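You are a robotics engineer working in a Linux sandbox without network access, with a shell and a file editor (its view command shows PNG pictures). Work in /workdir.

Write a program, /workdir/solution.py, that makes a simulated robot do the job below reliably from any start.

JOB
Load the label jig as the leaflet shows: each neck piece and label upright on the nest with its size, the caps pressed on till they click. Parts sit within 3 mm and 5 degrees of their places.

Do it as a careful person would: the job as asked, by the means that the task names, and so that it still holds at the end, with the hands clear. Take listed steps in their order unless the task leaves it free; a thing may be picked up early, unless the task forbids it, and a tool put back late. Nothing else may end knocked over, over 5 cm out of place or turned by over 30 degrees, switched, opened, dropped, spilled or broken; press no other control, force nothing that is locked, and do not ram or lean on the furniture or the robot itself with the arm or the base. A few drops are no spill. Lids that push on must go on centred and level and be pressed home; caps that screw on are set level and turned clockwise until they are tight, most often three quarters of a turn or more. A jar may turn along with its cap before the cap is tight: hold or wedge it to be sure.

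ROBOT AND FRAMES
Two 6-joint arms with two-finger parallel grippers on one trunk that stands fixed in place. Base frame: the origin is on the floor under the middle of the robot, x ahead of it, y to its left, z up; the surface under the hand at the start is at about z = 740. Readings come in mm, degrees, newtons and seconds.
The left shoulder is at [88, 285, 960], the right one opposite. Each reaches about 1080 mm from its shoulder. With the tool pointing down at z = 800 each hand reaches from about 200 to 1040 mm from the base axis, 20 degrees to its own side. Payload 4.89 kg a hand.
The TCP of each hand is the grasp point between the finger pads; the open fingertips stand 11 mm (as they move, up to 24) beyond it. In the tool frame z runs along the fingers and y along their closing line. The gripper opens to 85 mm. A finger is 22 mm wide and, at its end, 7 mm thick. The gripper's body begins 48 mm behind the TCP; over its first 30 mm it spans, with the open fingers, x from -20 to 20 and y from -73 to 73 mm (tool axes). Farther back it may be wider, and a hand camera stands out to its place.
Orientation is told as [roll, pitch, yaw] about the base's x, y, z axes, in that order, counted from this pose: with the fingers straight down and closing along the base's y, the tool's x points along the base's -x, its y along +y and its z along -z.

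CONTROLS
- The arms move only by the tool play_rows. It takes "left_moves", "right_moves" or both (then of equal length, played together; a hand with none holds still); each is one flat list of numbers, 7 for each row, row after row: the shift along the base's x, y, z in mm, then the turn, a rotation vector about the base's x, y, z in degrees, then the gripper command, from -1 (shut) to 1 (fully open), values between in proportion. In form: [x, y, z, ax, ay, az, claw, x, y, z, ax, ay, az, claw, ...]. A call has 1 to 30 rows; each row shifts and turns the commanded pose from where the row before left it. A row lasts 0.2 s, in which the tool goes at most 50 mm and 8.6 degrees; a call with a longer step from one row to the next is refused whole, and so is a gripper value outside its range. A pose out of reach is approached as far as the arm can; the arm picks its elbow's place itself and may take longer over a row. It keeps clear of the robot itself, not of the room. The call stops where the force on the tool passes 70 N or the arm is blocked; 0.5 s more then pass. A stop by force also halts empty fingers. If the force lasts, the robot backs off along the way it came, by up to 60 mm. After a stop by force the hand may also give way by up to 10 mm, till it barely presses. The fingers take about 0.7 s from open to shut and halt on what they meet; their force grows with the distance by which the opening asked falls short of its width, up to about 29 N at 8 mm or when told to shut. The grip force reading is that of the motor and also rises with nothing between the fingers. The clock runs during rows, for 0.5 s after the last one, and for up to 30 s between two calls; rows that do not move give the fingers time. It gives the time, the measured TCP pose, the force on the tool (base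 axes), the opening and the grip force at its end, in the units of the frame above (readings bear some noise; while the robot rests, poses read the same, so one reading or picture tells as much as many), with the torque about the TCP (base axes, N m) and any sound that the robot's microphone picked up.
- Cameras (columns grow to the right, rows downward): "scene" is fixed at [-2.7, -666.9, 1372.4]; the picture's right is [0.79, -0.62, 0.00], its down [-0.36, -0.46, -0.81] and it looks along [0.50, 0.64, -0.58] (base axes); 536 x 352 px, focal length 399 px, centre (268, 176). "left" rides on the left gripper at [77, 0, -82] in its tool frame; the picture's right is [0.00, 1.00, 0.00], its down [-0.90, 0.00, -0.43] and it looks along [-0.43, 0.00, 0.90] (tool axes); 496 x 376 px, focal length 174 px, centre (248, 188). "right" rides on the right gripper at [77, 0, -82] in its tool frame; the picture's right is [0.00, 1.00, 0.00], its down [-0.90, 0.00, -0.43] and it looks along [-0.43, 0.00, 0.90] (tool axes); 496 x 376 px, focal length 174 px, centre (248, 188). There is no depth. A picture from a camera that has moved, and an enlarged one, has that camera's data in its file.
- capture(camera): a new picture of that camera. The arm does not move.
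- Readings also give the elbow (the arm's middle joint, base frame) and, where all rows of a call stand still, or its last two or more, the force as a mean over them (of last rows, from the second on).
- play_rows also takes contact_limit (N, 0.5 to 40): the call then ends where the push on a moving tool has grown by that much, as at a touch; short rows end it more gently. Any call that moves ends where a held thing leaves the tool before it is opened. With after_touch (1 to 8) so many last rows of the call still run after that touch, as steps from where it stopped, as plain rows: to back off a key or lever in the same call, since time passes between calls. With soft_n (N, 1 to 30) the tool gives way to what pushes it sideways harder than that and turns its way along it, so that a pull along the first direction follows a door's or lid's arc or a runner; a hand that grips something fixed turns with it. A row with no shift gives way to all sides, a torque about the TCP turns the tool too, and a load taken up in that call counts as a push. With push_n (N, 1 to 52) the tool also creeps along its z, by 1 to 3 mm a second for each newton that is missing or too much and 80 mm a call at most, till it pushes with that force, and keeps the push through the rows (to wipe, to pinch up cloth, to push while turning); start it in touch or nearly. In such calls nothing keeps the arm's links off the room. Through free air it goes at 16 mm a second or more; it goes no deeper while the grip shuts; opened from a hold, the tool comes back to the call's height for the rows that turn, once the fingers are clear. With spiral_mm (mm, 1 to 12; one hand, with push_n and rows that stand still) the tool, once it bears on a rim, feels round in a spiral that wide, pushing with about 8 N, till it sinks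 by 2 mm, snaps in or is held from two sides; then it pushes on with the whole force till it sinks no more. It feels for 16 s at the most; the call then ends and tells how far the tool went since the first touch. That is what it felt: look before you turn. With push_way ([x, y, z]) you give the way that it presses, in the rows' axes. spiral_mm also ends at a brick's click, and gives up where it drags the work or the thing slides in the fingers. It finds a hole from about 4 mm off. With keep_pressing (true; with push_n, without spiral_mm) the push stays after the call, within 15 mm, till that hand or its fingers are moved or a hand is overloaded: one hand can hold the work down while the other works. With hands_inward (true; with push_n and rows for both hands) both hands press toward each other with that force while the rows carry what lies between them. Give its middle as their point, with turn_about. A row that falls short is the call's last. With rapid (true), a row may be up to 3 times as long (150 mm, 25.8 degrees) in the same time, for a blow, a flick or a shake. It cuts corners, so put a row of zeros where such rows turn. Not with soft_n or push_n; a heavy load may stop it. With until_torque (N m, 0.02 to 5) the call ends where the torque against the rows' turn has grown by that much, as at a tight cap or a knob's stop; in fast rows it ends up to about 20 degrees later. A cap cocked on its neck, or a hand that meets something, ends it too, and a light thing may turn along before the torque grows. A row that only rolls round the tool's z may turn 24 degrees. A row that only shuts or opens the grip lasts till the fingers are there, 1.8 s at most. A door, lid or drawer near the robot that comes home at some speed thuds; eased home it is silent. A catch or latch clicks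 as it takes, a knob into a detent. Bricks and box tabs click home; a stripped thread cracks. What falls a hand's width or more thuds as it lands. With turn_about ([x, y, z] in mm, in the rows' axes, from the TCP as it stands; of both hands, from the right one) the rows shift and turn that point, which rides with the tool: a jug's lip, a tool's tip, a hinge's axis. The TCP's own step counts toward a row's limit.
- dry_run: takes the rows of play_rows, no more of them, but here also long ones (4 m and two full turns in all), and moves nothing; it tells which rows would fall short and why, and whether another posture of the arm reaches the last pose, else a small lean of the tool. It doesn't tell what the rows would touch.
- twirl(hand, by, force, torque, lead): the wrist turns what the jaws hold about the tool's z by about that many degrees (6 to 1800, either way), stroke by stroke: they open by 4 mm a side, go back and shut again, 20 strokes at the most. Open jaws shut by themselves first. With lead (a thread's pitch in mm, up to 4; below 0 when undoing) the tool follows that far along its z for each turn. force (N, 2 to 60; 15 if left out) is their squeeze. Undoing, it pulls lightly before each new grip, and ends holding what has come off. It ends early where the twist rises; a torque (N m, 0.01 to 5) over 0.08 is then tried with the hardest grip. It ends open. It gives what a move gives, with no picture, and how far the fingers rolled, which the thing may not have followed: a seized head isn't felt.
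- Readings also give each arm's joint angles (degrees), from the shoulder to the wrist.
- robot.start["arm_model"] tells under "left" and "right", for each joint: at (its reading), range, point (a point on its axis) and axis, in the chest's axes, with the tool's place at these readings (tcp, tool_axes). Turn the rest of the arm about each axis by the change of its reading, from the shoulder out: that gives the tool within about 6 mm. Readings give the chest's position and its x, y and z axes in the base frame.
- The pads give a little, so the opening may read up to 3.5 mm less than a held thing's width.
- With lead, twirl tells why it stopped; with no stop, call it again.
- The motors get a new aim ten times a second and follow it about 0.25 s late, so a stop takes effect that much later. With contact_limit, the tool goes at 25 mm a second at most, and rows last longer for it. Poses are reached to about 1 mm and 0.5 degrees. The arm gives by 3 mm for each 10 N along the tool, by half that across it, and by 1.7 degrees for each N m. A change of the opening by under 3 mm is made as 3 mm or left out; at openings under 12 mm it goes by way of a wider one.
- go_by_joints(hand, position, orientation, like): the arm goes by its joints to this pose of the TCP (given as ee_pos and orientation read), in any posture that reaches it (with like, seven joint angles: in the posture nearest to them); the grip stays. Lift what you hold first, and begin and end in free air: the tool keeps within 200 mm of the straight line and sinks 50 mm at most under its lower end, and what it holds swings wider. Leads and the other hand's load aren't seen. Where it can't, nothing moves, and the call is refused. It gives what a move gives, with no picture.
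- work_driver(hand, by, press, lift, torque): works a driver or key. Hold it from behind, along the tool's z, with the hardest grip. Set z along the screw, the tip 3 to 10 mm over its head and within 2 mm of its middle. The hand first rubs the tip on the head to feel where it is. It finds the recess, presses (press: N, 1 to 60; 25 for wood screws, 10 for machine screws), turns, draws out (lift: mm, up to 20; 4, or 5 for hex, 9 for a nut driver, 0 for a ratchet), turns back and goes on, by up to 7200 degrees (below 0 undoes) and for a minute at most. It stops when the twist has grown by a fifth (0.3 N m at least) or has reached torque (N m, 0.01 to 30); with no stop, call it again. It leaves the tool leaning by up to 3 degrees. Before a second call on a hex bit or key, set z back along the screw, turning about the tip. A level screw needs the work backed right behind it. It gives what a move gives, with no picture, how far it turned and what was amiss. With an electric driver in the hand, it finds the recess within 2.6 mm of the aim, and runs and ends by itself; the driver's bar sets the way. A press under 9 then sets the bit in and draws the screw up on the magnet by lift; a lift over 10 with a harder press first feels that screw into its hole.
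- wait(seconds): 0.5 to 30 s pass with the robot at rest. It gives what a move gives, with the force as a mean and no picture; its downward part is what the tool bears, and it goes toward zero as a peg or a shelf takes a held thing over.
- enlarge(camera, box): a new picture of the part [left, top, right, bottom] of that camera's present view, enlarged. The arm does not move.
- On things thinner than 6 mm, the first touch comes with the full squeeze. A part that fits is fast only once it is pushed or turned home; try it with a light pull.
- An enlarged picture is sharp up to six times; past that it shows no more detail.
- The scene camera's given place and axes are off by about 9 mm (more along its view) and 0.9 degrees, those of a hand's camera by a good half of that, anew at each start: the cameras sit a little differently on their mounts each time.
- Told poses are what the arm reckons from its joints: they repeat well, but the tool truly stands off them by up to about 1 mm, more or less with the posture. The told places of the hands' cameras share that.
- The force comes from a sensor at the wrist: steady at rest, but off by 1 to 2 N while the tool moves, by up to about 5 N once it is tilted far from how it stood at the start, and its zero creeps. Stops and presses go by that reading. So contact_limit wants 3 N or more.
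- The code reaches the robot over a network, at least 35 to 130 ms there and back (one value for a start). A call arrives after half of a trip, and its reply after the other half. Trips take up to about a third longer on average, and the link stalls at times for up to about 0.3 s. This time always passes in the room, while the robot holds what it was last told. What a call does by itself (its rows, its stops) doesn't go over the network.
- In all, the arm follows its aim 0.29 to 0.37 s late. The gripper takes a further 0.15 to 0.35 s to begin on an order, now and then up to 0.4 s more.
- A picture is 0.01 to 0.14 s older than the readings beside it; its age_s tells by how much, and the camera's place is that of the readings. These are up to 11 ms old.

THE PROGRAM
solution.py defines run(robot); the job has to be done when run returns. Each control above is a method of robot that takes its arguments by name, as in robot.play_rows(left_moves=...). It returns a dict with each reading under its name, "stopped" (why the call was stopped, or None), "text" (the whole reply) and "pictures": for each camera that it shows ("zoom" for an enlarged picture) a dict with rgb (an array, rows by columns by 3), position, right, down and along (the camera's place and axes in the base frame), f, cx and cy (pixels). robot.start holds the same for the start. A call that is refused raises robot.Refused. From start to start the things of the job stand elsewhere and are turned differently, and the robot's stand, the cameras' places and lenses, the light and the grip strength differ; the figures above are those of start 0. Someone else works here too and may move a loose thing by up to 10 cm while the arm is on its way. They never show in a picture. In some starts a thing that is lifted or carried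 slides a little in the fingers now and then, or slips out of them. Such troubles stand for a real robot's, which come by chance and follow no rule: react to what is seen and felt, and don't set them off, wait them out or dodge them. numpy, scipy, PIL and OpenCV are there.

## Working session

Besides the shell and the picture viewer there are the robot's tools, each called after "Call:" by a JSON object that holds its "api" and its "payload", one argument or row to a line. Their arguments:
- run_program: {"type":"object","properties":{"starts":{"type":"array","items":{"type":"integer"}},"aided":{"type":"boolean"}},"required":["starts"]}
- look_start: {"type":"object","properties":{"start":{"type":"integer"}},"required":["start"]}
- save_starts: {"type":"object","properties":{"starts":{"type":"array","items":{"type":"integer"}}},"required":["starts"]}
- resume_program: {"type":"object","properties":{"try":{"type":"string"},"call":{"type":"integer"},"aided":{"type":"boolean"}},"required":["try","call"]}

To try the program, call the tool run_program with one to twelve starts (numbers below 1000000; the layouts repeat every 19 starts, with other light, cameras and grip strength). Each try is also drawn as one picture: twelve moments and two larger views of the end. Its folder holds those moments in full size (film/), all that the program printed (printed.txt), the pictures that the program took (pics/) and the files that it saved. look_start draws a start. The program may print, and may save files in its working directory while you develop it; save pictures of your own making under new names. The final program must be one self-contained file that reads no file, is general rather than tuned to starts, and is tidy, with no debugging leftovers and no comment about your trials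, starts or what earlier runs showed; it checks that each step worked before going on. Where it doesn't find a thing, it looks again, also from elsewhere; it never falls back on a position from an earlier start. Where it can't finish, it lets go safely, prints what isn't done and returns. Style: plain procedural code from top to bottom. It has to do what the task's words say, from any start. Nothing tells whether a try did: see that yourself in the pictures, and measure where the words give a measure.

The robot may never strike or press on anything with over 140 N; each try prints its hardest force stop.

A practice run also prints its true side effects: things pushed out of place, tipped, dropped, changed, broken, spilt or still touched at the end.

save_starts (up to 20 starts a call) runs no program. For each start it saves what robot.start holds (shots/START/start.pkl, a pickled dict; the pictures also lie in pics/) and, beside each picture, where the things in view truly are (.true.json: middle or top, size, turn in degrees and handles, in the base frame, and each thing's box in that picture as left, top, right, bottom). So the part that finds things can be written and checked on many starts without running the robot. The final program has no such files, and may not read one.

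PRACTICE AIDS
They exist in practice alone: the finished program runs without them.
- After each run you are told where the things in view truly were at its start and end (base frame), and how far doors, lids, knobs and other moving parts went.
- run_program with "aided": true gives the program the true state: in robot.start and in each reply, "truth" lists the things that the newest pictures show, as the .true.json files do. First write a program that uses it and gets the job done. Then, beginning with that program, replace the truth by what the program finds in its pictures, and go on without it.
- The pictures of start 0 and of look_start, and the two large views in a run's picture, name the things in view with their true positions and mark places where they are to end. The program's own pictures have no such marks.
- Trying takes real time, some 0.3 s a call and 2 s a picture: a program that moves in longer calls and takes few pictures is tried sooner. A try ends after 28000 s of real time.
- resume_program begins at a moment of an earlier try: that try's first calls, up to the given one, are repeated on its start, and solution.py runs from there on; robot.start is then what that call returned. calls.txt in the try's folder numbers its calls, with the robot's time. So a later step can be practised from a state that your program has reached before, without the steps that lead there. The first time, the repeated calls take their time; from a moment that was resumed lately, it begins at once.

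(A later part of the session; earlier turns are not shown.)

Call:
{"api": "run_program", "payload": {
  "starts": [105,106,107,108,109,110,111,112,113,114,115,116],
  "aided": false
}}

```text
start 105: the program ran to its end; ended at 601 s after 621 calls; force stops 0; side effects: none; picture: runs/058_start105/film.png
truly, at the start (base frame, mm): label jig plate middle [595.0, 0.0, 757.0], turned -90.0 degrees; silicone pad middle [528.0, 356.0, 752.0], turned 88.0 degrees; small neck piece middle [685.0, 227.0, 756.0], turned -90.0 degrees; small neck label middle [535.0, -197.0, 755.0], turned -90.0 degrees; silicone pad middle [518.0, 226.0, 752.0], turned -90.0 degrees; medium neck piece middle [602.0, 227.0, 756.0], turned -90.0 degrees; medium neck label middle [675.0, -197.0, 755.0], turned -90.0 degrees; silicone pad middle [431.0, 397.0, 752.0], turned 105.0 degrees; large neck piece middle [685.0, 363.0, 756.0], turned -90.0 degrees; large neck label middle [465.0, -197.0, 755.0], turned -90.0 degrees; silicone pad middle [390.0, 210.0, 751.0], turned 85.0 degrees; extra large neck piece middle [602.0, 363.0, 756.0], turned -90.0 degrees; extra large neck label middle [605.0, -197.0, 755.0], turned -90.0 degrees; window guide middle [560.0, -325.0, 765.0], turned 0.0 degrees; window guide middle [560.0, -400.0, 765.0], turned 0.0 degrees; clamp cap middle [640.0, -264.0, 756.0], turned -90.0 degrees
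truly, at the end (base frame, mm): label jig plate middle [595.0, 0.0, 757.0], turned -90.0 degrees; silicone pad middle [647.0, 60.0, 756.0], turned 90.0 degrees; small neck piece middle [647.0, 59.0, 761.0], turned -90.0 degrees; small neck label middle [645.0, 60.0, 762.0], turned -89.0 degrees; silicone pad middle [647.0, -60.0, 756.0], turned -90.0 degrees; medium neck piece middle [647.0, -60.0, 761.0], turned -89.0 degrees; medium neck label middle [646.0, -60.0, 762.0], turned -89.0 degrees; silicone pad middle [557.0, 60.0, 756.0], turned 90.0 degrees; large neck piece middle [557.0, 60.0, 761.0], turned -90.0 degrees; large neck label middle [555.0, 60.0, 762.0], turned -91.0 degrees; silicone pad middle [557.0, -60.0, 756.0], turned 90.0 degrees; extra large neck piece middle [557.0, -60.0, 761.0], turned -90.0 degrees; extra large neck label middle [555.0, -60.0, 762.0], turned -90.0 degrees; window guide middle [645.0, 0.0, 772.0], turned 90.0 degrees; window guide middle [556.0, -1.0, 772.0], turned -90.0 degrees; clamp cap middle [556.0, 124.0, 773.0], turned -90.0 degrees
Trying again: the left hand stopped on its way (stopped in row 8 (left hand): the held thing left the tool; the commanded pose is now the measured one).
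The jig is loaded.

start 106: the program ran to its end; ended at 623 s after 619 calls; force stops 0; side effects: none; picture: runs/058_start106/film.png
truly, at the start (base frame, mm): label jig plate middle [545.0, -100.0, 757.0], turned -90.0 degrees; silicone pad middle [468.0, 264.0, 752.0], turned -90.0 degrees; small neck piece middle [635.0, 127.0, 756.0], turned -90.0 degrees; small neck label middle [485.0, -297.0, 755.0], turned -90.0 degrees; silicone pad middle [468.0, 126.0, 752.0], turned -90.0 degrees; medium neck piece middle [552.0, 127.0, 756.0], turned -90.0 degrees; medium neck label middle [625.0, -297.0, 755.0], turned -90.0 degrees; silicone pad middle [336.0, 240.0, 750.0], turned -89.0 degrees; large neck piece middle [635.0, 263.0, 756.0], turned -90.0 degrees; large neck label middle [415.0, -297.0, 755.0], turned -90.0 degrees; silicone pad middle [351.0, 112.0, 752.0], turned 120.0 degrees; extra large neck piece middle [552.0, 263.0, 756.0], turned -90.0 degrees; extra large neck label middle [555.0, -297.0, 755.0], turned -90.0 degrees; window guide middle [510.0, -425.0, 765.0], turned 0.0 degrees; window guide middle [510.0, -500.0, 765.0], turned 0.0 degrees; clamp cap middle [655.0, -373.0, 756.0], turned 28.0 degrees
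truly, at the end (base frame, mm): label jig plate middle [545.0, -100.0, 757.0], turned -90.0 degrees; silicone pad middle [597.0, -40.0, 756.0], turned -90.0 degrees; small neck piece middle [597.0, -40.0, 761.0], turned -90.0 degrees; small neck label middle [596.0, -40.0, 762.0], turned -90.0 degrees; silicone pad middle [598.0, -160.0, 756.0], turned -90.0 degrees; medium neck piece middle [597.0, -160.0, 761.0], turned -89.0 degrees; medium neck label middle [596.0, -160.0, 762.0], turned -90.0 degrees; silicone pad middle [507.0, -40.0, 756.0], turned -90.0 degrees; large neck piece middle [507.0, -40.0, 761.0], turned -90.0 degrees; large neck label middle [506.0, -40.0, 762.0], turned -90.0 degrees; silicone pad middle [507.0, -160.0, 756.0], turned 90.0 degrees; extra large neck piece middle [506.0, -159.0, 761.0], turned -90.0 degrees; extra large neck label middle [506.0, -160.0, 762.0], turned -90.0 degrees; window guide middle [596.0, -99.0, 772.0], turned 90.0 degrees; window guide middle [506.0, -101.0, 772.0], turned -90.0 degrees; clamp cap middle [506.0, -224.0, 773.0], turned 28.0 degrees
The jig is loaded.

start 107: the program ran to its end; ended at 552 s after 529 calls; force stops 0; side effects: none; picture: runs/058_start107/film.png
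truly, at the start (base frame, mm): label jig plate middle [545.0, -150.0, 757.0], turned -90.0 degrees; silicone pad middle [468.0, 214.0, 752.0], turned -90.0 degrees; small neck piece middle [635.0, 77.0, 756.0], turned -90.0 degrees; small neck label middle [485.0, -347.0, 755.0], turned -90.0 degrees; silicone pad middle [468.0, 76.0, 752.0], turned -90.0 degrees; medium neck piece middle [552.0, 77.0, 756.0], turned -90.0 degrees; medium neck label middle [625.0, -347.0, 755.0], turned -90.0 degrees; silicone pad middle [363.0, 261.0, 752.0], turned 163.0 degrees; large neck piece middle [635.0, 213.0, 756.0], turned -90.0 degrees; large neck label middle [415.0, -347.0, 755.0], turned -90.0 degrees; silicone pad middle [365.0, 131.0, 752.0], turned -93.0 degrees; extra large neck piece middle [552.0, 213.0, 756.0], turned -90.0 degrees; extra large neck label middle [555.0, -347.0, 755.0], turned -90.0 degrees; window guide middle [510.0, -475.0, 765.0], turned 0.0 degrees; window guide middle [510.0, -550.0, 765.0], turned 0.0 degrees; clamp cap middle [635.0, -412.0, 756.0], turned -96.0 degrees
truly, at the end (base frame, mm): label jig plate middle [545.0, -150.0, 757.0], turned -90.0 degrees; silicone pad middle [597.0, -90.0, 756.0], turned -90.0 degrees; small neck piece middle [597.0, -89.0, 761.0], turned -90.0 degrees; small neck label middle [596.0, -90.0, 762.0], turned -90.0 degrees; silicone pad middle [597.0, -210.0, 756.0], turned -90.0 degrees; medium neck piece middle [597.0, -209.0, 761.0], turned -90.0 degrees; medium neck label middle [596.0, -210.0, 762.0], turned -90.0 degrees; silicone pad middle [507.0, -90.0, 756.0], turned 90.0 degrees; large neck piece middle [508.0, -90.0, 761.0], turned -90.0 degrees; large neck label middle [506.0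, -90.0, 762.0], turned -90.0 degrees; silicone pad middle [507.0, -209.0, 756.0], turned -90.0 degrees; extra large neck piece middle [507.0, -209.0, 761.0], turned -90.0 degrees; extra large neck label middle [506.0, -210.0, 762.0], turned -91.0 degrees; window guide middle [596.0, -150.0, 772.0], turned 90.0 degrees; window guide middle [505.0, -149.0, 772.0], turned 90.0 degrees; clamp cap middle [506.0, -274.0, 773.0], turned -96.0 degrees
The jig is loaded.

start 108: the program ran to its end; ended at 659 s after 676 calls; force stops 0; side effects: none; picture: runs/058_start108/film.png
truly, at the start (base frame, mm): label jig plate middle [445.0, -50.0, 757.0], turned -90.0 degrees; silicone pad middle [368.0, 314.0, 752.0], turned -90.0 degrees; small neck piece middle [535.0, 177.0, 756.0], turned -90.0 degrees; small neck label middle [385.0, -247.0, 755.0], turned -90.0 degrees; silicone pad middle [368.0, 176.0, 752.0], turned -90.0 degrees; medium neck piece middle [452.0, 177.0, 756.0], turned -90.0 degrees; medium neck label middle [525.0, -247.0, 755.0], turned -90.0 degrees; silicone pad middle [257.0, 346.0, 752.0], turned -179.0 degrees; large neck piece middle [535.0, 313.0, 756.0], turned -90.0 degrees; large neck label middle [315.0, -247.0, 755.0], turned -90.0 degrees; silicone pad middle [281.0, 204.0, 752.0], turned 79.0 degrees; extra large neck piece middle [452.0, 313.0, 756.0], turned -90.0 degrees; extra large neck label middle [455.0, -247.0, 755.0], turned -90.0 degrees; window guide middle [410.0, -375.0, 765.0], turned 0.0 degrees; window guide middle [410.0, -450.0, 765.0], turned 0.0 degrees; clamp cap middle [571.0, -379.0, 756.0], turned 111.0 degrees
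truly, at the end (base frame, mm): label jig plate middle [445.0, -50.0, 757.0], turned -90.0 degrees; silicone pad middle [497.0, 10.0, 756.0], turned -90.0 degrees; small neck piece middle [496.0, 10.0, 761.0], turned -90.0 degrees; small neck label middle [497.0, 10.0, 762.0], turned -90.0 degrees; silicone pad middle [497.0, -109.0, 756.0], turned -90.0 degrees; medium neck piece middle [497.0, -110.0, 761.0], turned -90.0 degrees; medium neck label middle [496.0, -110.0, 762.0], turned -90.0 degrees; silicone pad middle [407.0, 11.0, 756.0], turned -90.0 degrees; large neck piece middle [406.0, 10.0, 761.0], turned -89.0 degrees; large neck label middle [406.0, 10.0, 762.0], turned -90.0 degrees; silicone pad middle [407.0, -110.0, 756.0], turned 90.0 degrees; extra large neck piece middle [407.0, -110.0, 761.0], turned -90.0 degrees; extra large neck label middle [406.0, -110.0, 762.0], turned -90.0 degrees; window guide middle [496.0, -50.0, 772.0], turned -90.0 degrees; window guide middle [406.0, -49.0, 772.0], turned -90.0 degrees; clamp cap middle [406.0, -174.0, 773.0], turned 112.0 degrees
Trying again: the neck piece does not sit true.
The jig is loaded.

start 109: the program ran to its end; ended at 662 s after 625 calls; force stops 0; side effects: none; picture: runs/058_start109/film.png
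truly, at the start (base frame, mm): label jig plate middle [595.0, 50.0, 757.0], turned -90.0 degrees; silicone pad middle [518.0, 414.0, 752.0], turned -90.0 degrees; small neck piece middle [685.0, 277.0, 756.0], turned -90.0 degrees; small neck label middle [535.0, -147.0, 755.0], turned -90.0 degrees; silicone pad middle [518.0, 276.0, 752.0], turned -90.0 degrees; medium neck piece middle [602.0, 277.0, 756.0], turned -90.0 degrees; medium neck label middle [675.0, -147.0, 755.0], turned -90.0 degrees; silicone pad middle [403.0, 439.0, 752.0], turned 89.0 degrees; large neck piece middle [685.0, 413.0, 756.0], turned -90.0 degrees; large neck label middle [465.0, -147.0, 755.0], turned -90.0 degrees; silicone pad middle [387.0, 259.0, 750.0], turned -84.0 degrees; extra large neck piece middle [602.0, 413.0, 756.0], turned -90.0 degrees; extra large neck label middle [605.0, -147.0, 755.0], turned -90.0 degrees; window guide middle [560.0, -275.0, 765.0], turned 0.0 degrees; window guide middle [560.0, -350.0, 765.0], turned 0.0 degrees; clamp cap middle [716.0, -229.0, 756.0], turned -111.0 degrees
truly, at the end (base frame, mm): label jig plate middle [595.0, 50.0, 757.0], turned -90.0 degrees; silicone pad middle [647.0, 110.0, 756.0], turned -90.0 degrees; small neck piece middle [648.0, 110.0, 761.0], turned -90.0 degrees; small neck label middle [646.0, 110.0, 762.0], turned -90.0 degrees; silicone pad middle [647.0, -10.0, 756.0], turned -90.0 degrees; medium neck piece middle [647.0, -10.0, 761.0], turned -90.0 degrees; medium neck label middle [647.0, -10.0, 762.0], turned -90.0 degrees; silicone pad middle [557.0, 110.0, 756.0], turned 90.0 degrees; large neck piece middle [556.0, 111.0, 761.0], turned -89.0 degrees; large neck label middle [556.0,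 110.0, 762.0], turned -90.0 degrees; silicone pad middle [557.0, -10.0, 756.0], turned -90.0 degrees; extra large neck piece middle [557.0, -9.0, 761.0], turned -89.0 degrees; extra large neck label middle [556.0, -10.0, 762.0], turned -90.0 degrees; window guide middle [647.0, 50.0, 772.0], turned -90.0 degrees; window guide middle [556.0, 50.0, 772.0], turned 90.0 degrees; clamp cap middle [556.0, -74.0, 773.0], turned -111.0 degrees
The jig is loaded.

start 110: the program ran to its end; ended at 705 s after 708 calls; force stops 0; side effects: none; picture: runs/058_start110/film.png
truly, at the start (base frame, mm): label jig plate middle [445.0, 0.0, 757.0], turned -90.0 degrees; silicone pad middle [368.0, 364.0, 752.0], turned -90.0 degrees; small neck piece middle [535.0, 227.0, 756.0], turned -90.0 degrees; small neck label middle [385.0, -197.0, 755.0], turned -90.0 degrees; silicone pad middle [368.0, 226.0, 752.0], turned -90.0 degrees; medium neck piece middle [452.0, 227.0, 756.0], turned -90.0 degrees; medium neck label middle [525.0, -197.0, 755.0], turned -90.0 degrees; silicone pad middle [249.0, 378.0, 752.0], turned 65.0 degrees; large neck piece middle [535.0, 363.0, 756.0], turned -90.0 degrees; large neck label middle [315.0, -197.0, 755.0], turned -90.0 degrees; silicone pad middle [255.0, 244.0, 752.0], turned 135.0 degrees; extra large neck piece middle [452.0, 363.0, 756.0], turned -90.0 degrees; extra large neck label middle [455.0, -197.0, 755.0], turned -90.0 degrees; window guide middle [410.0, -325.0, 765.0], turned 0.0 degrees; window guide middle [410.0, -400.0, 765.0], turned 0.0 degrees; clamp cap middle [596.0, -268.0, 749.0], turned 93.0 degrees
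truly, at the end (base frame, mm): label jig plate middle [445.0, 0.0, 757.0], turned -90.0 degrees; silicone pad middle [497.0, 60.0, 756.0], turned -90.0 degrees; small neck piece middle [496.0, 60.0, 761.0], turned -90.0 degrees; small neck label middle [496.0, 61.0, 762.0], turned -90.0 degrees; silicone pad middle [498.0, -59.0, 756.0], turned -90.0 degrees; medium neck piece middle [497.0, -60.0, 761.0], turned -90.0 degrees; medium neck label middle [497.0, -59.0, 762.0], turned -90.0 degrees; silicone pad middle [407.0, 60.0, 756.0], turned 90.0 degrees; large neck piece middle [406.0, 61.0, 761.0], turned -89.0 degrees; large neck label middle [405.0, 60.0, 762.0], turned -90.0 degrees; silicone pad middle [408.0, -60.0, 756.0], turned 90.0 degrees; extra large neck piece middle [407.0, -60.0, 761.0], turned -90.0 degrees; extra large neck label middle [406.0, -59.0, 762.0], turned -91.0 degrees; window guide middle [496.0, 0.0, 772.0], turned 90.0 degrees; window guide middle [406.0, 0.0, 772.0], turned 90.0 degrees; clamp cap middle [496.0, -124.0, 773.0], turned 131.0 degrees
The jig is loaded.

start 111: the program ran to its end; ended at 534 s after 552 calls; force stops 0; side effects: none; picture: runs/058_start111/film.png
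truly, at the start (base frame, mm): label jig plate middle [445.0, -100.0, 757.0], turned -90.0 degrees; silicone pad middle [368.0, 264.0, 752.0], turned -90.0 degrees; small neck piece middle [535.0, 127.0, 756.0], turned -90.0 degrees; small neck label middle [379.0, -294.0, 755.0], turned -90.0 degrees; silicone pad middle [368.0, 126.0, 752.0], turned -90.0 degrees; medium neck piece middle [452.0, 127.0, 756.0], turned -90.0 degrees; medium neck label middle [519.0, -295.0, 755.0], turned -90.0 degrees; silicone pad middle [275.0, 324.0, 752.0], turned 108.0 degrees; large neck piece middle [535.0, 263.0, 756.0], turned -90.0 degrees; large neck label middle [309.0, -294.0, 755.0], turned -90.0 degrees; silicone pad middle [282.0, 126.0, 752.0], turned -90.0 degrees; extra large neck piece middle [452.0, 263.0, 756.0], turned -90.0 degrees; extra large neck label middle [449.0, -294.0, 755.0], turned -90.0 degrees; window guide middle [404.0, -422.0, 765.0], turned 0.0 degrees; window guide middle [403.0, -497.0, 765.0], turned 0.0 degrees; clamp cap middle [591.0, -392.0, 748.0], turned -122.0 degrees
truly, at the end (base frame, mm): label jig plate middle [445.0, -100.0, 757.0], turned -90.0 degrees; silicone pad middle [497.0, -40.0, 756.0], turned -90.0 degrees; small neck piece middle [496.0, -40.0, 761.0], turned -90.0 degrees; small neck label middle [496.0, -40.0, 762.0], turned -90.0 degrees; silicone pad middle [497.0, -160.0, 756.0], turned -90.0 degrees; medium neck piece middle [498.0, -159.0, 761.0], turned -90.0 degrees; medium neck label middle [496.0, -160.0, 762.0], turned -90.0 degrees; silicone pad middle [407.0, -40.0, 756.0], turned 90.0 degrees; large neck piece middle [406.0, -40.0, 761.0], turned -90.0 degrees; large neck label middle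 [406.0, -40.0, 762.0], turned -90.0 degrees; silicone pad middle [407.0, -159.0, 756.0], turned -90.0 degrees; extra large neck piece middle [406.0, -159.0, 761.0], turned -90.0 degrees; extra large neck label middle [406.0, -160.0, 762.0], turned -90.0 degrees; window guide middle [496.0, -101.0, 772.0], turned -90.0 degrees; window guide middle [407.0, -99.0, 772.0], turned 90.0 degrees; clamp cap middle [406.0, -224.0, 773.0], turned -122.0 degrees
The jig is loaded.

start 112: the program ran to its end; ended at 674 s after 648 calls; force stops 0; side effects: none; picture: runs/058_start112/film.png
truly, at the start (base frame, mm): label jig plate middle [495.0, -50.0, 757.0], turned -90.0 degrees; silicone pad middle [418.0, 314.0, 752.0], turned -90.0 degrees; small neck piece middle [585.0, 177.0, 756.0], turned -90.0 degrees; small neck label middle [435.0, -247.0, 755.0], turned -90.0 degrees; silicone pad middle [418.0, 176.0, 752.0], turned -90.0 degrees; medium neck piece middle [502.0, 177.0, 756.0], turned -90.0 degrees; medium neck label middle [575.0, -247.0, 755.0], turned -90.0 degrees; silicone pad middle [313.0, 298.0, 752.0], turned -54.0 degrees; large neck piece middle [585.0, 313.0, 756.0], turned -90.0 degrees; large neck label middle [365.0, -247.0, 755.0], turned -90.0 degrees; silicone pad middle [314.0, 159.0, 752.0], turned -78.0 degrees; extra large neck piece middle [502.0, 313.0, 756.0], turned -90.0 degrees; extra large neck label middle [505.0, -247.0, 755.0], turned -90.0 degrees; window guide middle [460.0, -375.0, 765.0], turned 0.0 degrees; window guide middle [460.0, -450.0, 765.0], turned 0.0 degrees; clamp cap middle [595.0, -308.0, 756.0], turned -139.0 degrees
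truly, at the end (base frame, mm): label jig plate middle [495.0, -50.0, 757.0], turned -90.0 degrees; silicone pad middle [547.0, 10.0, 756.0], turned -90.0 degrees; small neck piece middle [547.0, 10.0, 761.0], turned -90.0 degrees; small neck label middle [545.0, 10.0, 762.0], turned -90.0 degrees; silicone pad middle [547.0, -111.0, 756.0], turned -90.0 degrees; medium neck piece middle [547.0, -110.0, 761.0], turned -90.0 degrees; medium neck label middle [546.0, -110.0, 762.0], turned -91.0 degrees; silicone pad middle [458.0, 10.0, 756.0], turned -90.0 degrees; large neck piece middle [457.0, 9.0, 761.0], turned -90.0 degrees; large neck label middle [455.0, 10.0, 762.0], turned -90.0 degrees; silicone pad middle [457.0, -110.0, 756.0], turned -90.0 degrees; extra large neck piece middle [456.0, -110.0, 761.0], turned -90.0 degrees; extra large neck label middle [455.0, -110.0, 762.0], turned -91.0 degrees; window guide middle [545.0, -51.0, 772.0], turned 90.0 degrees; window guide middle [456.0, -50.0, 772.0], turned -90.0 degrees; clamp cap middle [456.0, 74.0, 773.0], turned -138.0 degrees
The jig is loaded.

start 113: the program ran to its end; ended at 534 s after 549 calls; force stops 0; side effects: none; picture: runs/058_start113/film.png
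truly, at the start (base frame, mm): label jig plate middle [445.0, -50.0, 757.0], turned -90.0 degrees; silicone pad middle [368.0, 314.0, 752.0], turned -90.0 degrees; small neck piece middle [535.0, 177.0, 756.0], turned -90.0 degrees; small neck label middle [385.0, -247.0, 755.0], turned -90.0 degrees; silicone pad middle [368.0, 176.0, 752.0], turned -90.0 degrees; medium neck piece middle [452.0, 177.0, 756.0], turned -90.0 degrees; medium neck label middle [525.0, -247.0, 755.0], turned -90.0 degrees; silicone pad middle [263.0, 273.0, 752.0], turned 19.0 degrees; large neck piece middle [535.0, 313.0, 756.0], turned -90.0 degrees; large neck label middle [315.0, -247.0, 755.0], turned -90.0 degrees; silicone pad middle [277.0, 158.0, 752.0], turned -87.0 degrees; extra large neck piece middle [452.0, 313.0, 756.0], turned -90.0 degrees; extra large neck label middle [455.0, -247.0, 755.0], turned -90.0 degrees; window guide middle [410.0, -375.0, 765.0], turned 0.0 degrees; window guide middle [410.0, -450.0, 765.0], turned 0.0 degrees; clamp cap middle [573.0, -340.0, 756.0], turned -64.0 degrees
truly, at the end (base frame, mm): label jig plate middle [445.0, -50.0, 757.0], turned -90.0 degrees; silicone pad middle [407.0, 11.0, 756.0], turned -90.0 degrees; small neck piece middle [496.0, 10.0, 761.0], turned -90.0 degrees; small neck label middle [496.0, 10.0, 762.0], turned -91.0 degrees; silicone pad middle [497.0, -109.0, 756.0], turned -90.0 degrees; medium neck piece middle [497.0, -110.0, 761.0], turned -90.0 degrees; medium neck label middle [496.0, -109.0, 762.0], turned -90.0 degrees; silicone pad middle [497.0, 10.0, 756.0], turned 90.0 degrees; large neck piece middle [407.0, 9.0, 761.0], turned -90.0 degrees; large neck label middle [406.0, 10.0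, 762.0], turned -90.0 degrees; silicone pad middle [407.0, -109.0, 756.0], turned -90.0 degrees; extra large neck piece middle [407.0, -110.0, 761.0], turned -90.0 degrees; extra large neck label middle [405.0, -110.0, 762.0], turned -90.0 degrees; window guide middle [496.0, -50.0, 772.0], turned -90.0 degrees; window guide middle [406.0, -51.0, 772.0], turned -90.0 degrees; clamp cap middle [406.0, -174.0, 773.0], turned -64.0 degrees
The jig is loaded.

start 114: the program ran to its end; ended at 735 s after 778 calls; force stops 0; side effects: none; picture: runs/058_start114/film.png
truly, at the start (base frame, mm): label jig plate middle [445.0, 50.0, 757.0], turned -90.0 degrees; silicone pad middle [368.0, 414.0, 752.0], turned -90.0 degrees; small neck piece middle [535.0, 277.0, 756.0], turned -90.0 degrees; small neck label middle [385.0, -147.0, 755.0], turned -90.0 degrees; silicone pad middle [368.0, 276.0, 752.0], turned -90.0 degrees; medium neck piece middle [452.0, 277.0, 756.0], turned -90.0 degrees; medium neck label middle [525.0, -147.0, 755.0], turned -90.0 degrees; silicone pad middle [282.0, 414.0, 752.0], turned -90.0 degrees; large neck piece middle [535.0, 413.0, 756.0], turned -90.0 degrees; large neck label middle [315.0, -147.0, 755.0], turned -90.0 degrees; silicone pad middle [259.0, 276.0, 752.0], turned 116.0 degrees; extra large neck piece middle [452.0, 413.0, 756.0], turned -90.0 degrees; extra large neck label middle [455.0, -147.0, 755.0], turned -90.0 degrees; window guide middle [407.0, -289.0, 765.0], turned -178.0 degrees; window guide middle [410.0, -350.0, 765.0], turned 0.0 degrees; clamp cap middle [593.0, -169.0, 749.0], turned 46.0 degrees
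truly, at the end (base frame, mm): label jig plate middle [445.0, 50.0, 757.0], turned -90.0 degrees; silicone pad middle [497.0, 110.0, 756.0], turned -90.0 degrees; small neck piece middle [497.0, 110.0, 761.0], turned -91.0 degrees; small neck label middle [496.0, 110.0, 762.0], turned -90.0 degrees; silicone pad middle [498.0, -10.0, 756.0], turned -90.0 degrees; medium neck piece middle [498.0, -10.0, 761.0], turned -90.0 degrees; medium neck label middle [496.0, -10.0, 762.0], turned -90.0 degrees; silicone pad middle [407.0, 110.0, 756.0], turned -90.0 degrees; large neck piece middle [408.0, 110.0, 761.0], turned -90.0 degrees; large neck label middle [406.0, 110.0, 762.0], turned -90.0 degrees; silicone pad middle [407.0, -10.0, 756.0], turned 90.0 degrees; extra large neck piece middle [407.0, -10.0, 761.0], turned -90.0 degrees; extra large neck label middle [407.0, -10.0, 762.0], turned -90.0 degrees; window guide middle [496.0, 50.0, 772.0], turned -90.0 degrees; window guide middle [407.0, 50.0, 772.0], turned -90.0 degrees; clamp cap middle [496.0, 174.0, 773.0], turned -130.0 degrees
Trying again: the fingers met something beside the cap.
Trying again: the fingers met something beside the cap.
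Trying again: the fingers met something beside the cap.
The jig is loaded.

start 115: the program ran to its end; ended at 598 s after 579 calls; force stops 0; side effects: none; picture: runs/058_start115/film.png
truly, at the start (base frame, mm): label jig plate middle [545.0, -150.0, 757.0], turned -90.0 degrees; silicone pad middle [468.0, 214.0, 752.0], turned -90.0 degrees; small neck piece middle [635.0, 77.0, 756.0], turned -90.0 degrees; small neck label middle [485.0, -347.0, 755.0], turned -90.0 degrees; silicone pad middle [468.0, 76.0, 752.0], turned -90.0 degrees; medium neck piece middle [552.0, 77.0, 756.0], turned -90.0 degrees; medium neck label middle [625.0, -347.0, 755.0], turned -90.0 degrees; silicone pad middle [361.0, 249.0, 752.0], turned -87.0 degrees; large neck piece middle [635.0, 213.0, 756.0], turned -90.0 degrees; large neck label middle [415.0, -347.0, 755.0], turned -90.0 degrees; silicone pad middle [380.0, 27.0, 752.0], turned 114.0 degrees; extra large neck piece middle [552.0, 213.0, 756.0], turned -90.0 degrees; extra large neck label middle [555.0, -347.0, 755.0], turned -90.0 degrees; window guide middle [502.0, -464.0, 765.0], turned 177.0 degrees; window guide middle [510.0, -550.0, 765.0], turned 0.0 degrees; clamp cap middle [607.0, -411.0, 756.0], turned -18.0 degrees
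truly, at the end (base frame, mm): label jig plate middle [545.0, -150.0, 757.0], turned -90.0 degrees; silicone pad middle [597.0, -89.0, 756.0], turned -90.0 degrees; small neck piece middle [597.0, -90.0, 761.0], turned -90.0 degrees; small neck label middle [597.0, -90.0, 762.0], turned -89.0 degrees; silicone pad middle [597.0, -210.0, 756.0], turned -90.0 degrees; medium neck piece middle [597.0, -210.0, 761.0], turned -90.0 degrees; medium neck label middle [597.0, -209.0, 762.0], turned -91.0 degrees; silicone pad middle [507.0, -90.0, 756.0], turned -90.0 degrees; large neck piece middle [506.0, -90.0, 761.0], turned -90.0 degrees; large neck label middle [507.0, -90.0, 762.0], turned -90.0 degrees; silicone pad middle [507.0, -210.0, 756.0], turned 90.0 degrees; extra large neck piece middle [506.0, -210.0, 761.0], turned -90.0 degrees; extra large neck label middle [507.0, -210.0, 762.0], turned -90.0 degrees; window guide middle [596.0, -150.0, 772.0], turned 90.0 degrees; window guide middle [506.0, -150.0, 772.0], turned -90.0 degrees; clamp cap middle [506.0, -26.0, 773.0], turned -18.0 degrees
Trying again: a guide is not in the fingers.
The jig is loaded.

start 116: the program ran to its end; ended at 633 s after 665 calls; force stops 0; side effects: none; picture: runs/058_start116/film.png
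truly, at the start (base frame, mm): label jig plate middle [445.0, -150.0, 757.0], turned -90.0 degrees; silicone pad middle [368.0, 214.0, 752.0], turned -90.0 degrees; small neck piece middle [535.0, 77.0, 756.0], turned -90.0 degrees; small neck label middle [385.0, -347.0, 755.0], turned -90.0 degrees; silicone pad middle [368.0, 76.0, 752.0], turned -90.0 degrees; medium neck piece middle [452.0, 77.0, 756.0], turned -90.0 degrees; medium neck label middle [525.0, -347.0, 755.0], turned -90.0 degrees; large neck piece middle [535.0, 213.0, 756.0], turned -90.0 degrees; large neck label middle [315.0, -347.0, 755.0], turned -90.0 degrees; silicone pad middle [282.0, 76.0, 752.0], turned -90.0 degrees; extra large neck piece middle [452.0, 213.0, 756.0], turned -90.0 degrees; extra large neck label middle [455.0, -347.0, 755.0], turned -90.0 degrees; window guide middle [410.0, -475.0, 765.0], turned 0.0 degrees; window guide middle [410.0, -550.0, 765.0], turned 0.0 degrees; clamp cap middle [570.0, -372.0, 756.0], turned 49.0 degrees; clamp cap middle [418.0, -398.0, 756.0], turned -81.0 degrees
truly, at the end (base frame, mm): label jig plate middle [445.0, -150.0, 757.0], turned -90.0 degrees; silicone pad middle [497.0, -90.0, 756.0], turned -90.0 degrees; small neck piece middle [496.0, -90.0, 761.0], turned -90.0 degrees; small neck label middle [496.0, -90.0, 762.0], turned -90.0 degrees; silicone pad middle [498.0, -209.0, 756.0], turned -90.0 degrees; medium neck piece middle [497.0, -210.0, 761.0], turned -90.0 degrees; medium neck label middle [496.0, -210.0, 762.0], turned -90.0 degrees; silicone pad middle [407.0, -90.0, 756.0], turned -90.0 degrees; large neck piece middle [407.0, -89.0, 761.0], turned -90.0 degrees; large neck label middle [406.0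, -90.0, 762.0], turned -90.0 degrees; silicone pad middle [408.0, -209.0, 756.0], turned -90.0 degrees; extra large neck piece middle [407.0, -211.0, 761.0], turned -90.0 degrees; extra large neck label middle [406.0, -210.0, 762.0], turned -90.0 degrees; window guide middle [406.0, -150.0, 772.0], turned -90.0 degrees; window guide middle [496.0, -150.0, 772.0], turned -90.0 degrees; clamp cap middle [406.0, -26.0, 773.0], turned 49.0 degrees
Trying again: the neck piece does not sit true.
Trying again: the right hand stopped on its way (stopped in row 10 (right hand): the held thing left the tool; the commanded pose is now the measured one).
The jig is loaded.
```

```bash
cd /workdir && ls runs/058_start105 runs/058_start105/film; cat dev/ends.py; for d in runs/058_start1*; do echo $d $(grep -ci "click\|snap" $d/calls.txt) $(grep -c "no click" $d/printed.txt) $(ls $d/pics | grep -c png); done; head -5 runs/058_start105/calls.txt | cut -c1-200; md5sum solution.py
```

```text
runs/058_start105:
calls.txt
film
film.png
pics
printed.txt
solution.py

runs/058_start105/film:
00_0s.png
01_24s.png
02_63s.png
03_86s.png
04_111s.png
05_142s.png
06_200s.png
07_250s.png
08_312s.png
09_385s.png
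10_531s.png
11_601s.png
# usage: ends.py prefix : the last look at the whole jig of each run
exec(open('/workdir/dev/off.py').read())
import os
ims=[]
for d in sorted(glob.glob('/workdir/runs/'+sys.argv[1]+'*')):
    run=os.path.basename(d); n=max(f['views'][0] for f in fits_of(run) if f['who']=='confirm')
    for m in range(n,n-8,-1):
        v=V(run,m)
        if v['f']<560: break
    rgb,valid,_=top_view(v,v['plate']@pose(0,0,12),100,150,0.62)
    im=np.ascontiguousarray(np.clip(rgb[::-1,::-1]*1.15,0,255).astype(np.uint8)); cv2.putText(im,run[9:],(5,22),0,.7,(255,0,255),2); ims.append(im)
show(ims,3,'m1.png')
runs/058_start105 0 0 174
runs/058_start106 0 0 166
runs/058_start107 0 0 156
runs/058_start108 0 0 170
runs/058_start109 0 0 177
runs/058_start110 0 0 180
runs/058_start111 0 0 158
runs/058_start112 0 0 171
runs/058_start113 0 0 157
runs/058_start114 0 0 183
runs/058_start115 0 0 167
runs/058_start116 0 0 177
1 0.1 s dry_run
2 2.3 s play_rows
3 2.3 s dry_run
4 4.0 s play_rows
5 4.0 s capture
9f2b6327076ec736340f8e75df24adad  solution.py
```

View /workdir/runs/058_start116/film.png

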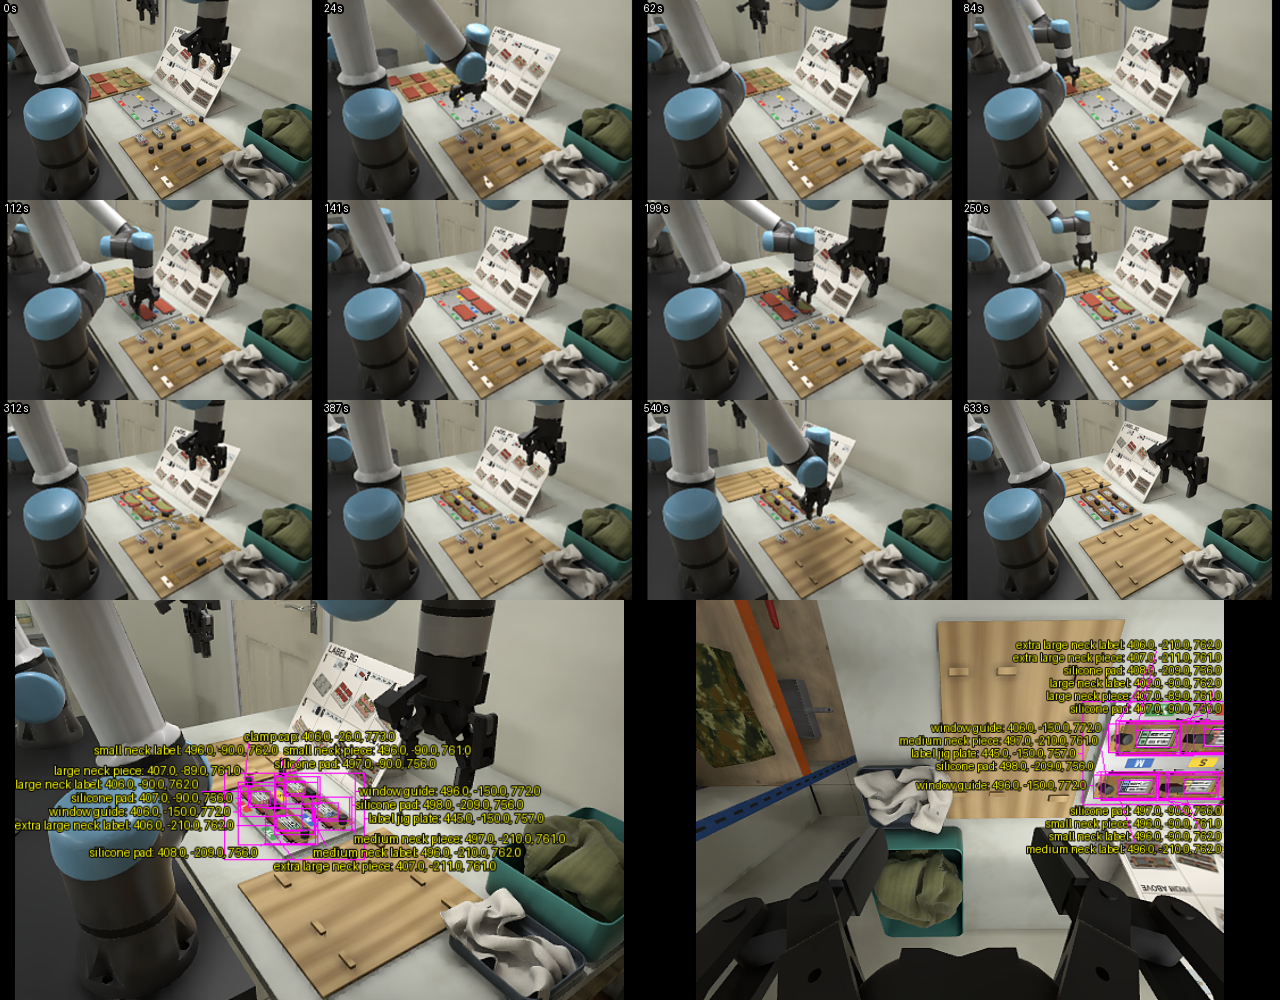

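```bash
cd /workdir && ls runs/058_start105/pics | tail -14; python3 - <<'E'
import glob,re,os
from PIL import Image, ImageDraw
ims=[]
for d in sorted(glob.glob('runs/058_start1*')):
    ps=sorted(glob.glob(d+'/pics/*.png'))
    im=Image.open(ps[-5]).convert('RGB'); im.thumbnail((496,376))
    ImageDraw.Draw(im).text((4,4),d[-3:],fill=(255,0,255)); ims.append(im)
M=Image.new('RGB',(496*3,376*4))
for i,im in enumerate(ims): M.paste(im,(496*(i%3),376*(i//3)))
M.save('m1.png')
E
grep -n -i "left the\|stopped" runs/058_start105/calls.txt runs/058_start116/calls.txt | cut -c1-200 | head; cat runs/058_start105/printed.txt runs/058_start116/printed.txt; cat runs/058_start105/pics/$(ls runs/058_start105/pics | grep json | tail -1) | head -c 600
```

```text
651_zoom.json
651_zoom.png
657_zoom.json
657_zoom.png
661_zoom.json
661_zoom.png
662_zoom.json
662_zoom.png
663_zoom.json
663_zoom.png
664_zoom.json
664_zoom.png
665_zoom.json
665_zoom.png
Trying again: the left hand stopped on its way (stopped in row 8 (left hand): the held thing left the tool; the commanded pose is now the measured one).
The jig is loaded.
Trying again: the neck piece does not sit true.
Trying again: the right hand stopped on its way (stopped in row 10 (right hand): the held thing left the tool; the commanded pose is now the measured one).
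The jig is loaded.
{"position": [591.3, 0.3, 981.6], "right": [0.0015, 1.0, -0.0012], "down": [0.9017, -0.0009, 0.4324], "along": [0.4324, -0.0018, -0.9017], "f": 930.1, "cx": 507.2, "cy": 383.4, "age_s": 0.09}
```

View /workdir/m1.png

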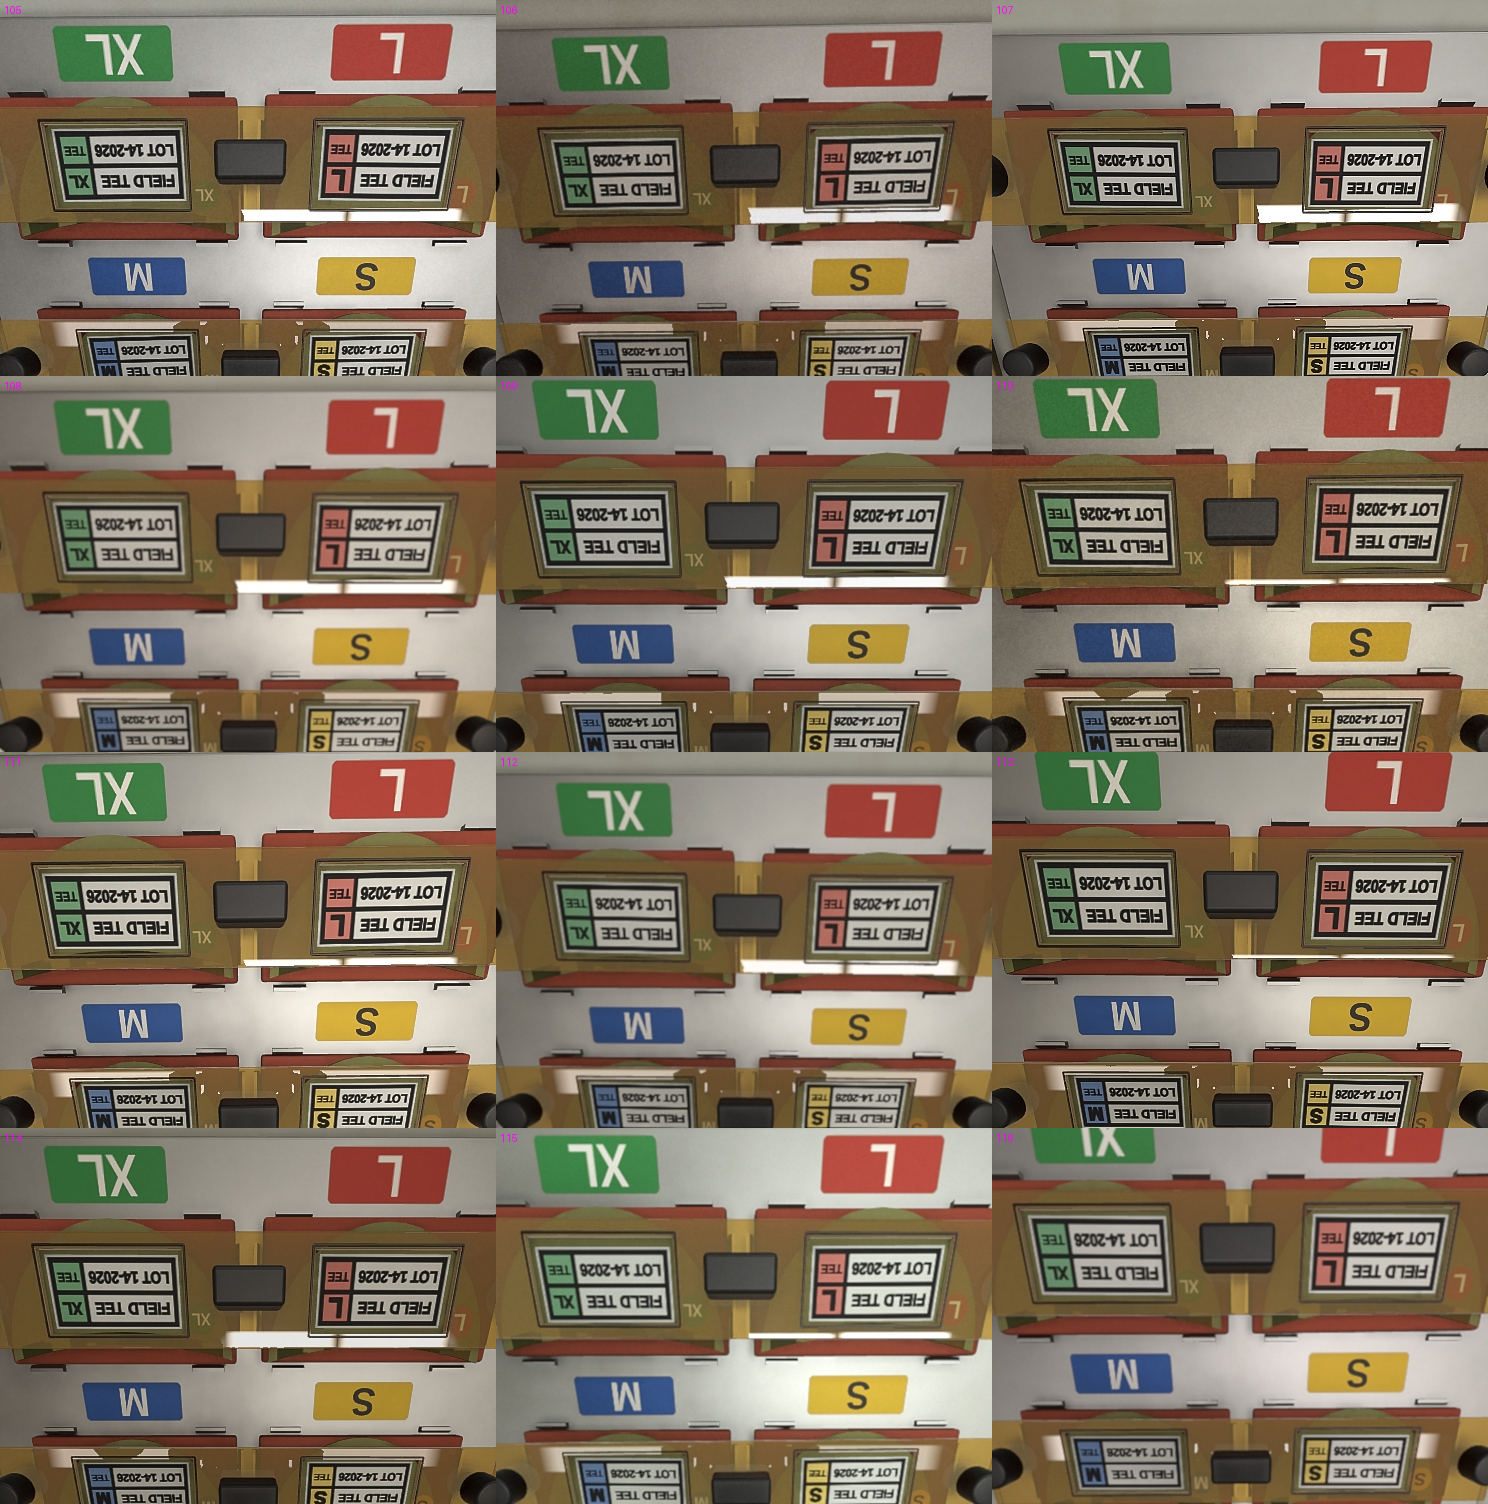

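```bash
cd /workdir && python3 - <<'E'
import glob,json
import numpy as np
from PIL import Image, ImageDraw
plates={105:(595,0),106:(545,-100),107:(545,-150),108:(445,-50),109:(595,50),110:(445,0),111:(445,-100),112:(495,-50),113:(445,-50),114:(445,50),115:(545,-150),116:(445,-150)}
ims=[]
for s in plates:
    d=f'runs/058_start{s}'
    im=Image.open(sorted(glob.glob(d+'/film/*.png'))[-1]).convert('RGB')
    a=np.asarray(im).astype(int)
    # find the jig by its blue sticker
    m=(a[...,2]>a[...,0]+50)&(a[...,2]>a[...,1]+30)&(a[...,0]<80)
    H,W=m.shape; m[:, :int(W*0.36)]=False; m[:int(H*0.3)]=False
    ys,xs=np.nonzero(m)
    cx,cy=(np.median(xs)-12,np.median(ys)-8) if len(xs) else (W/2,H/2)
    c=im.crop((int(cx-95),int(cy-65),int(cx+95),int(cy+65))).resize((475,325),Image.LANCZOS)
    ImageDraw.Draw(c).text((4,4),str(s),fill=(255,0,255)); ims.append(c)
M=Image.new('RGB',(475*3,325*4))
for i,im in enumerate(ims): M.paste(im,(475*(i%3),325*(i//3)))
M.save('m2.png')
E
cmp solution.py runs/058_start116/solution.py && echo identical
```

```text
identical
```

View /workdir/m2.png

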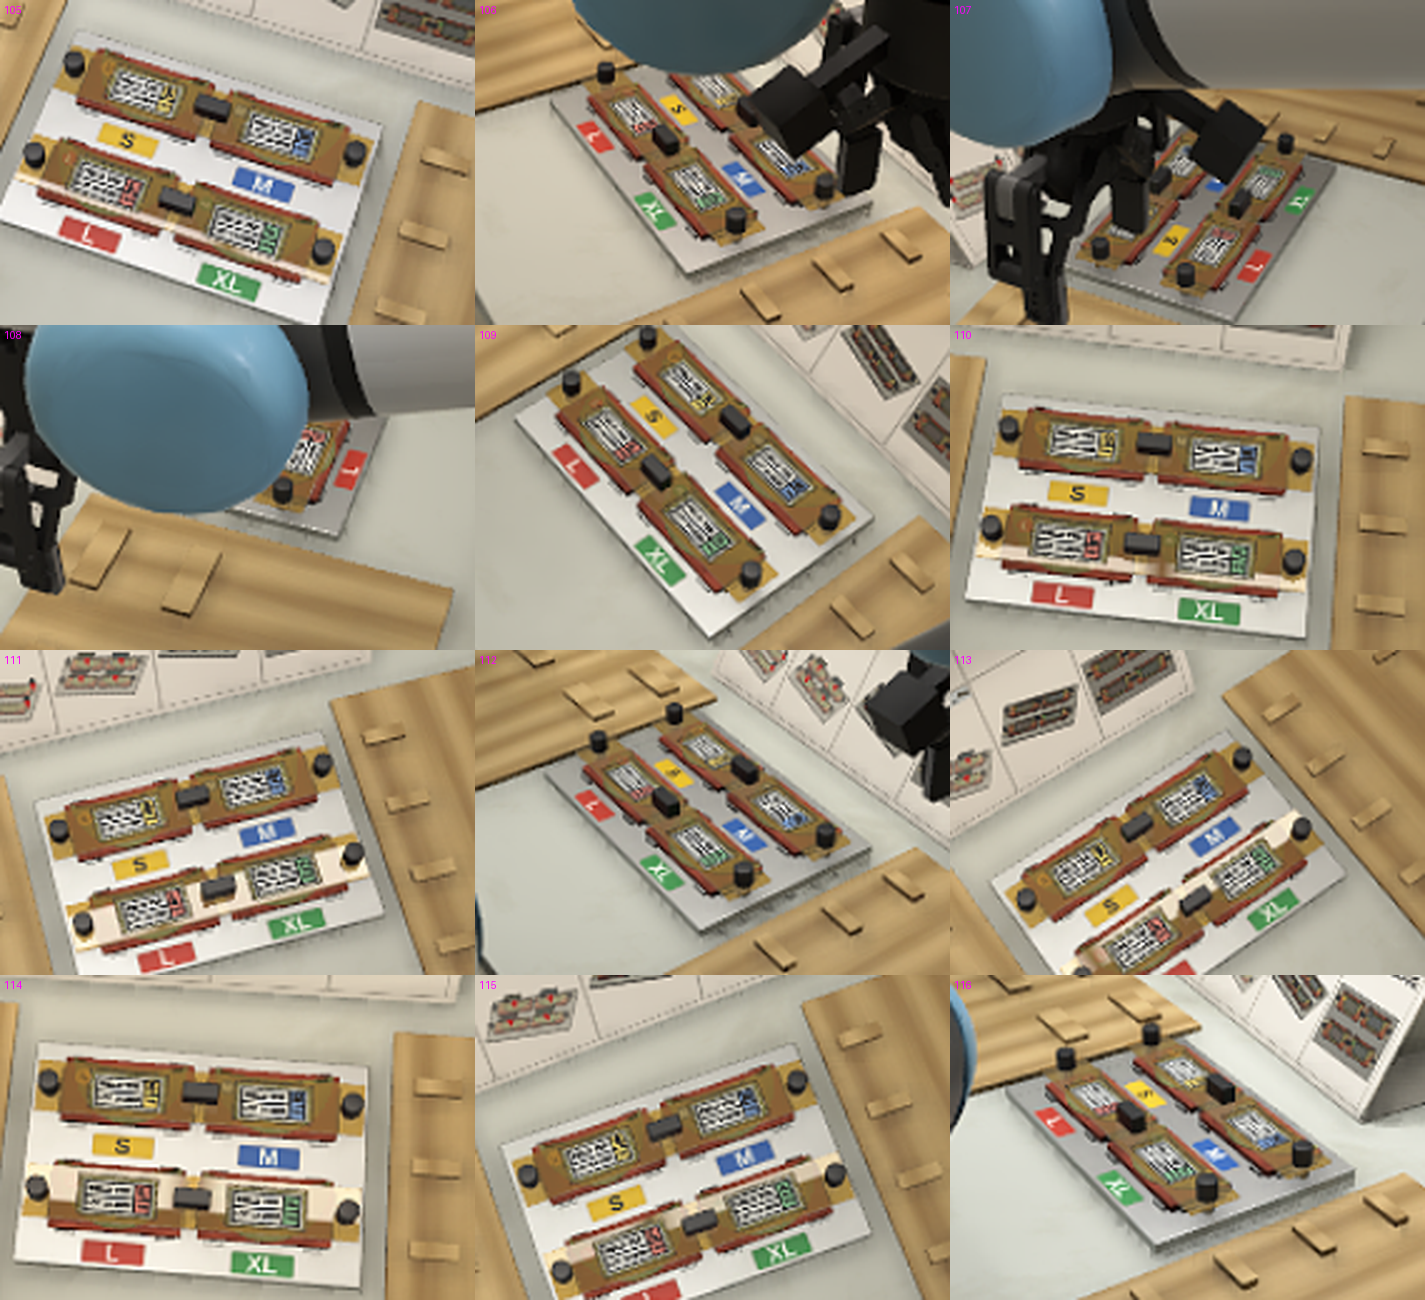

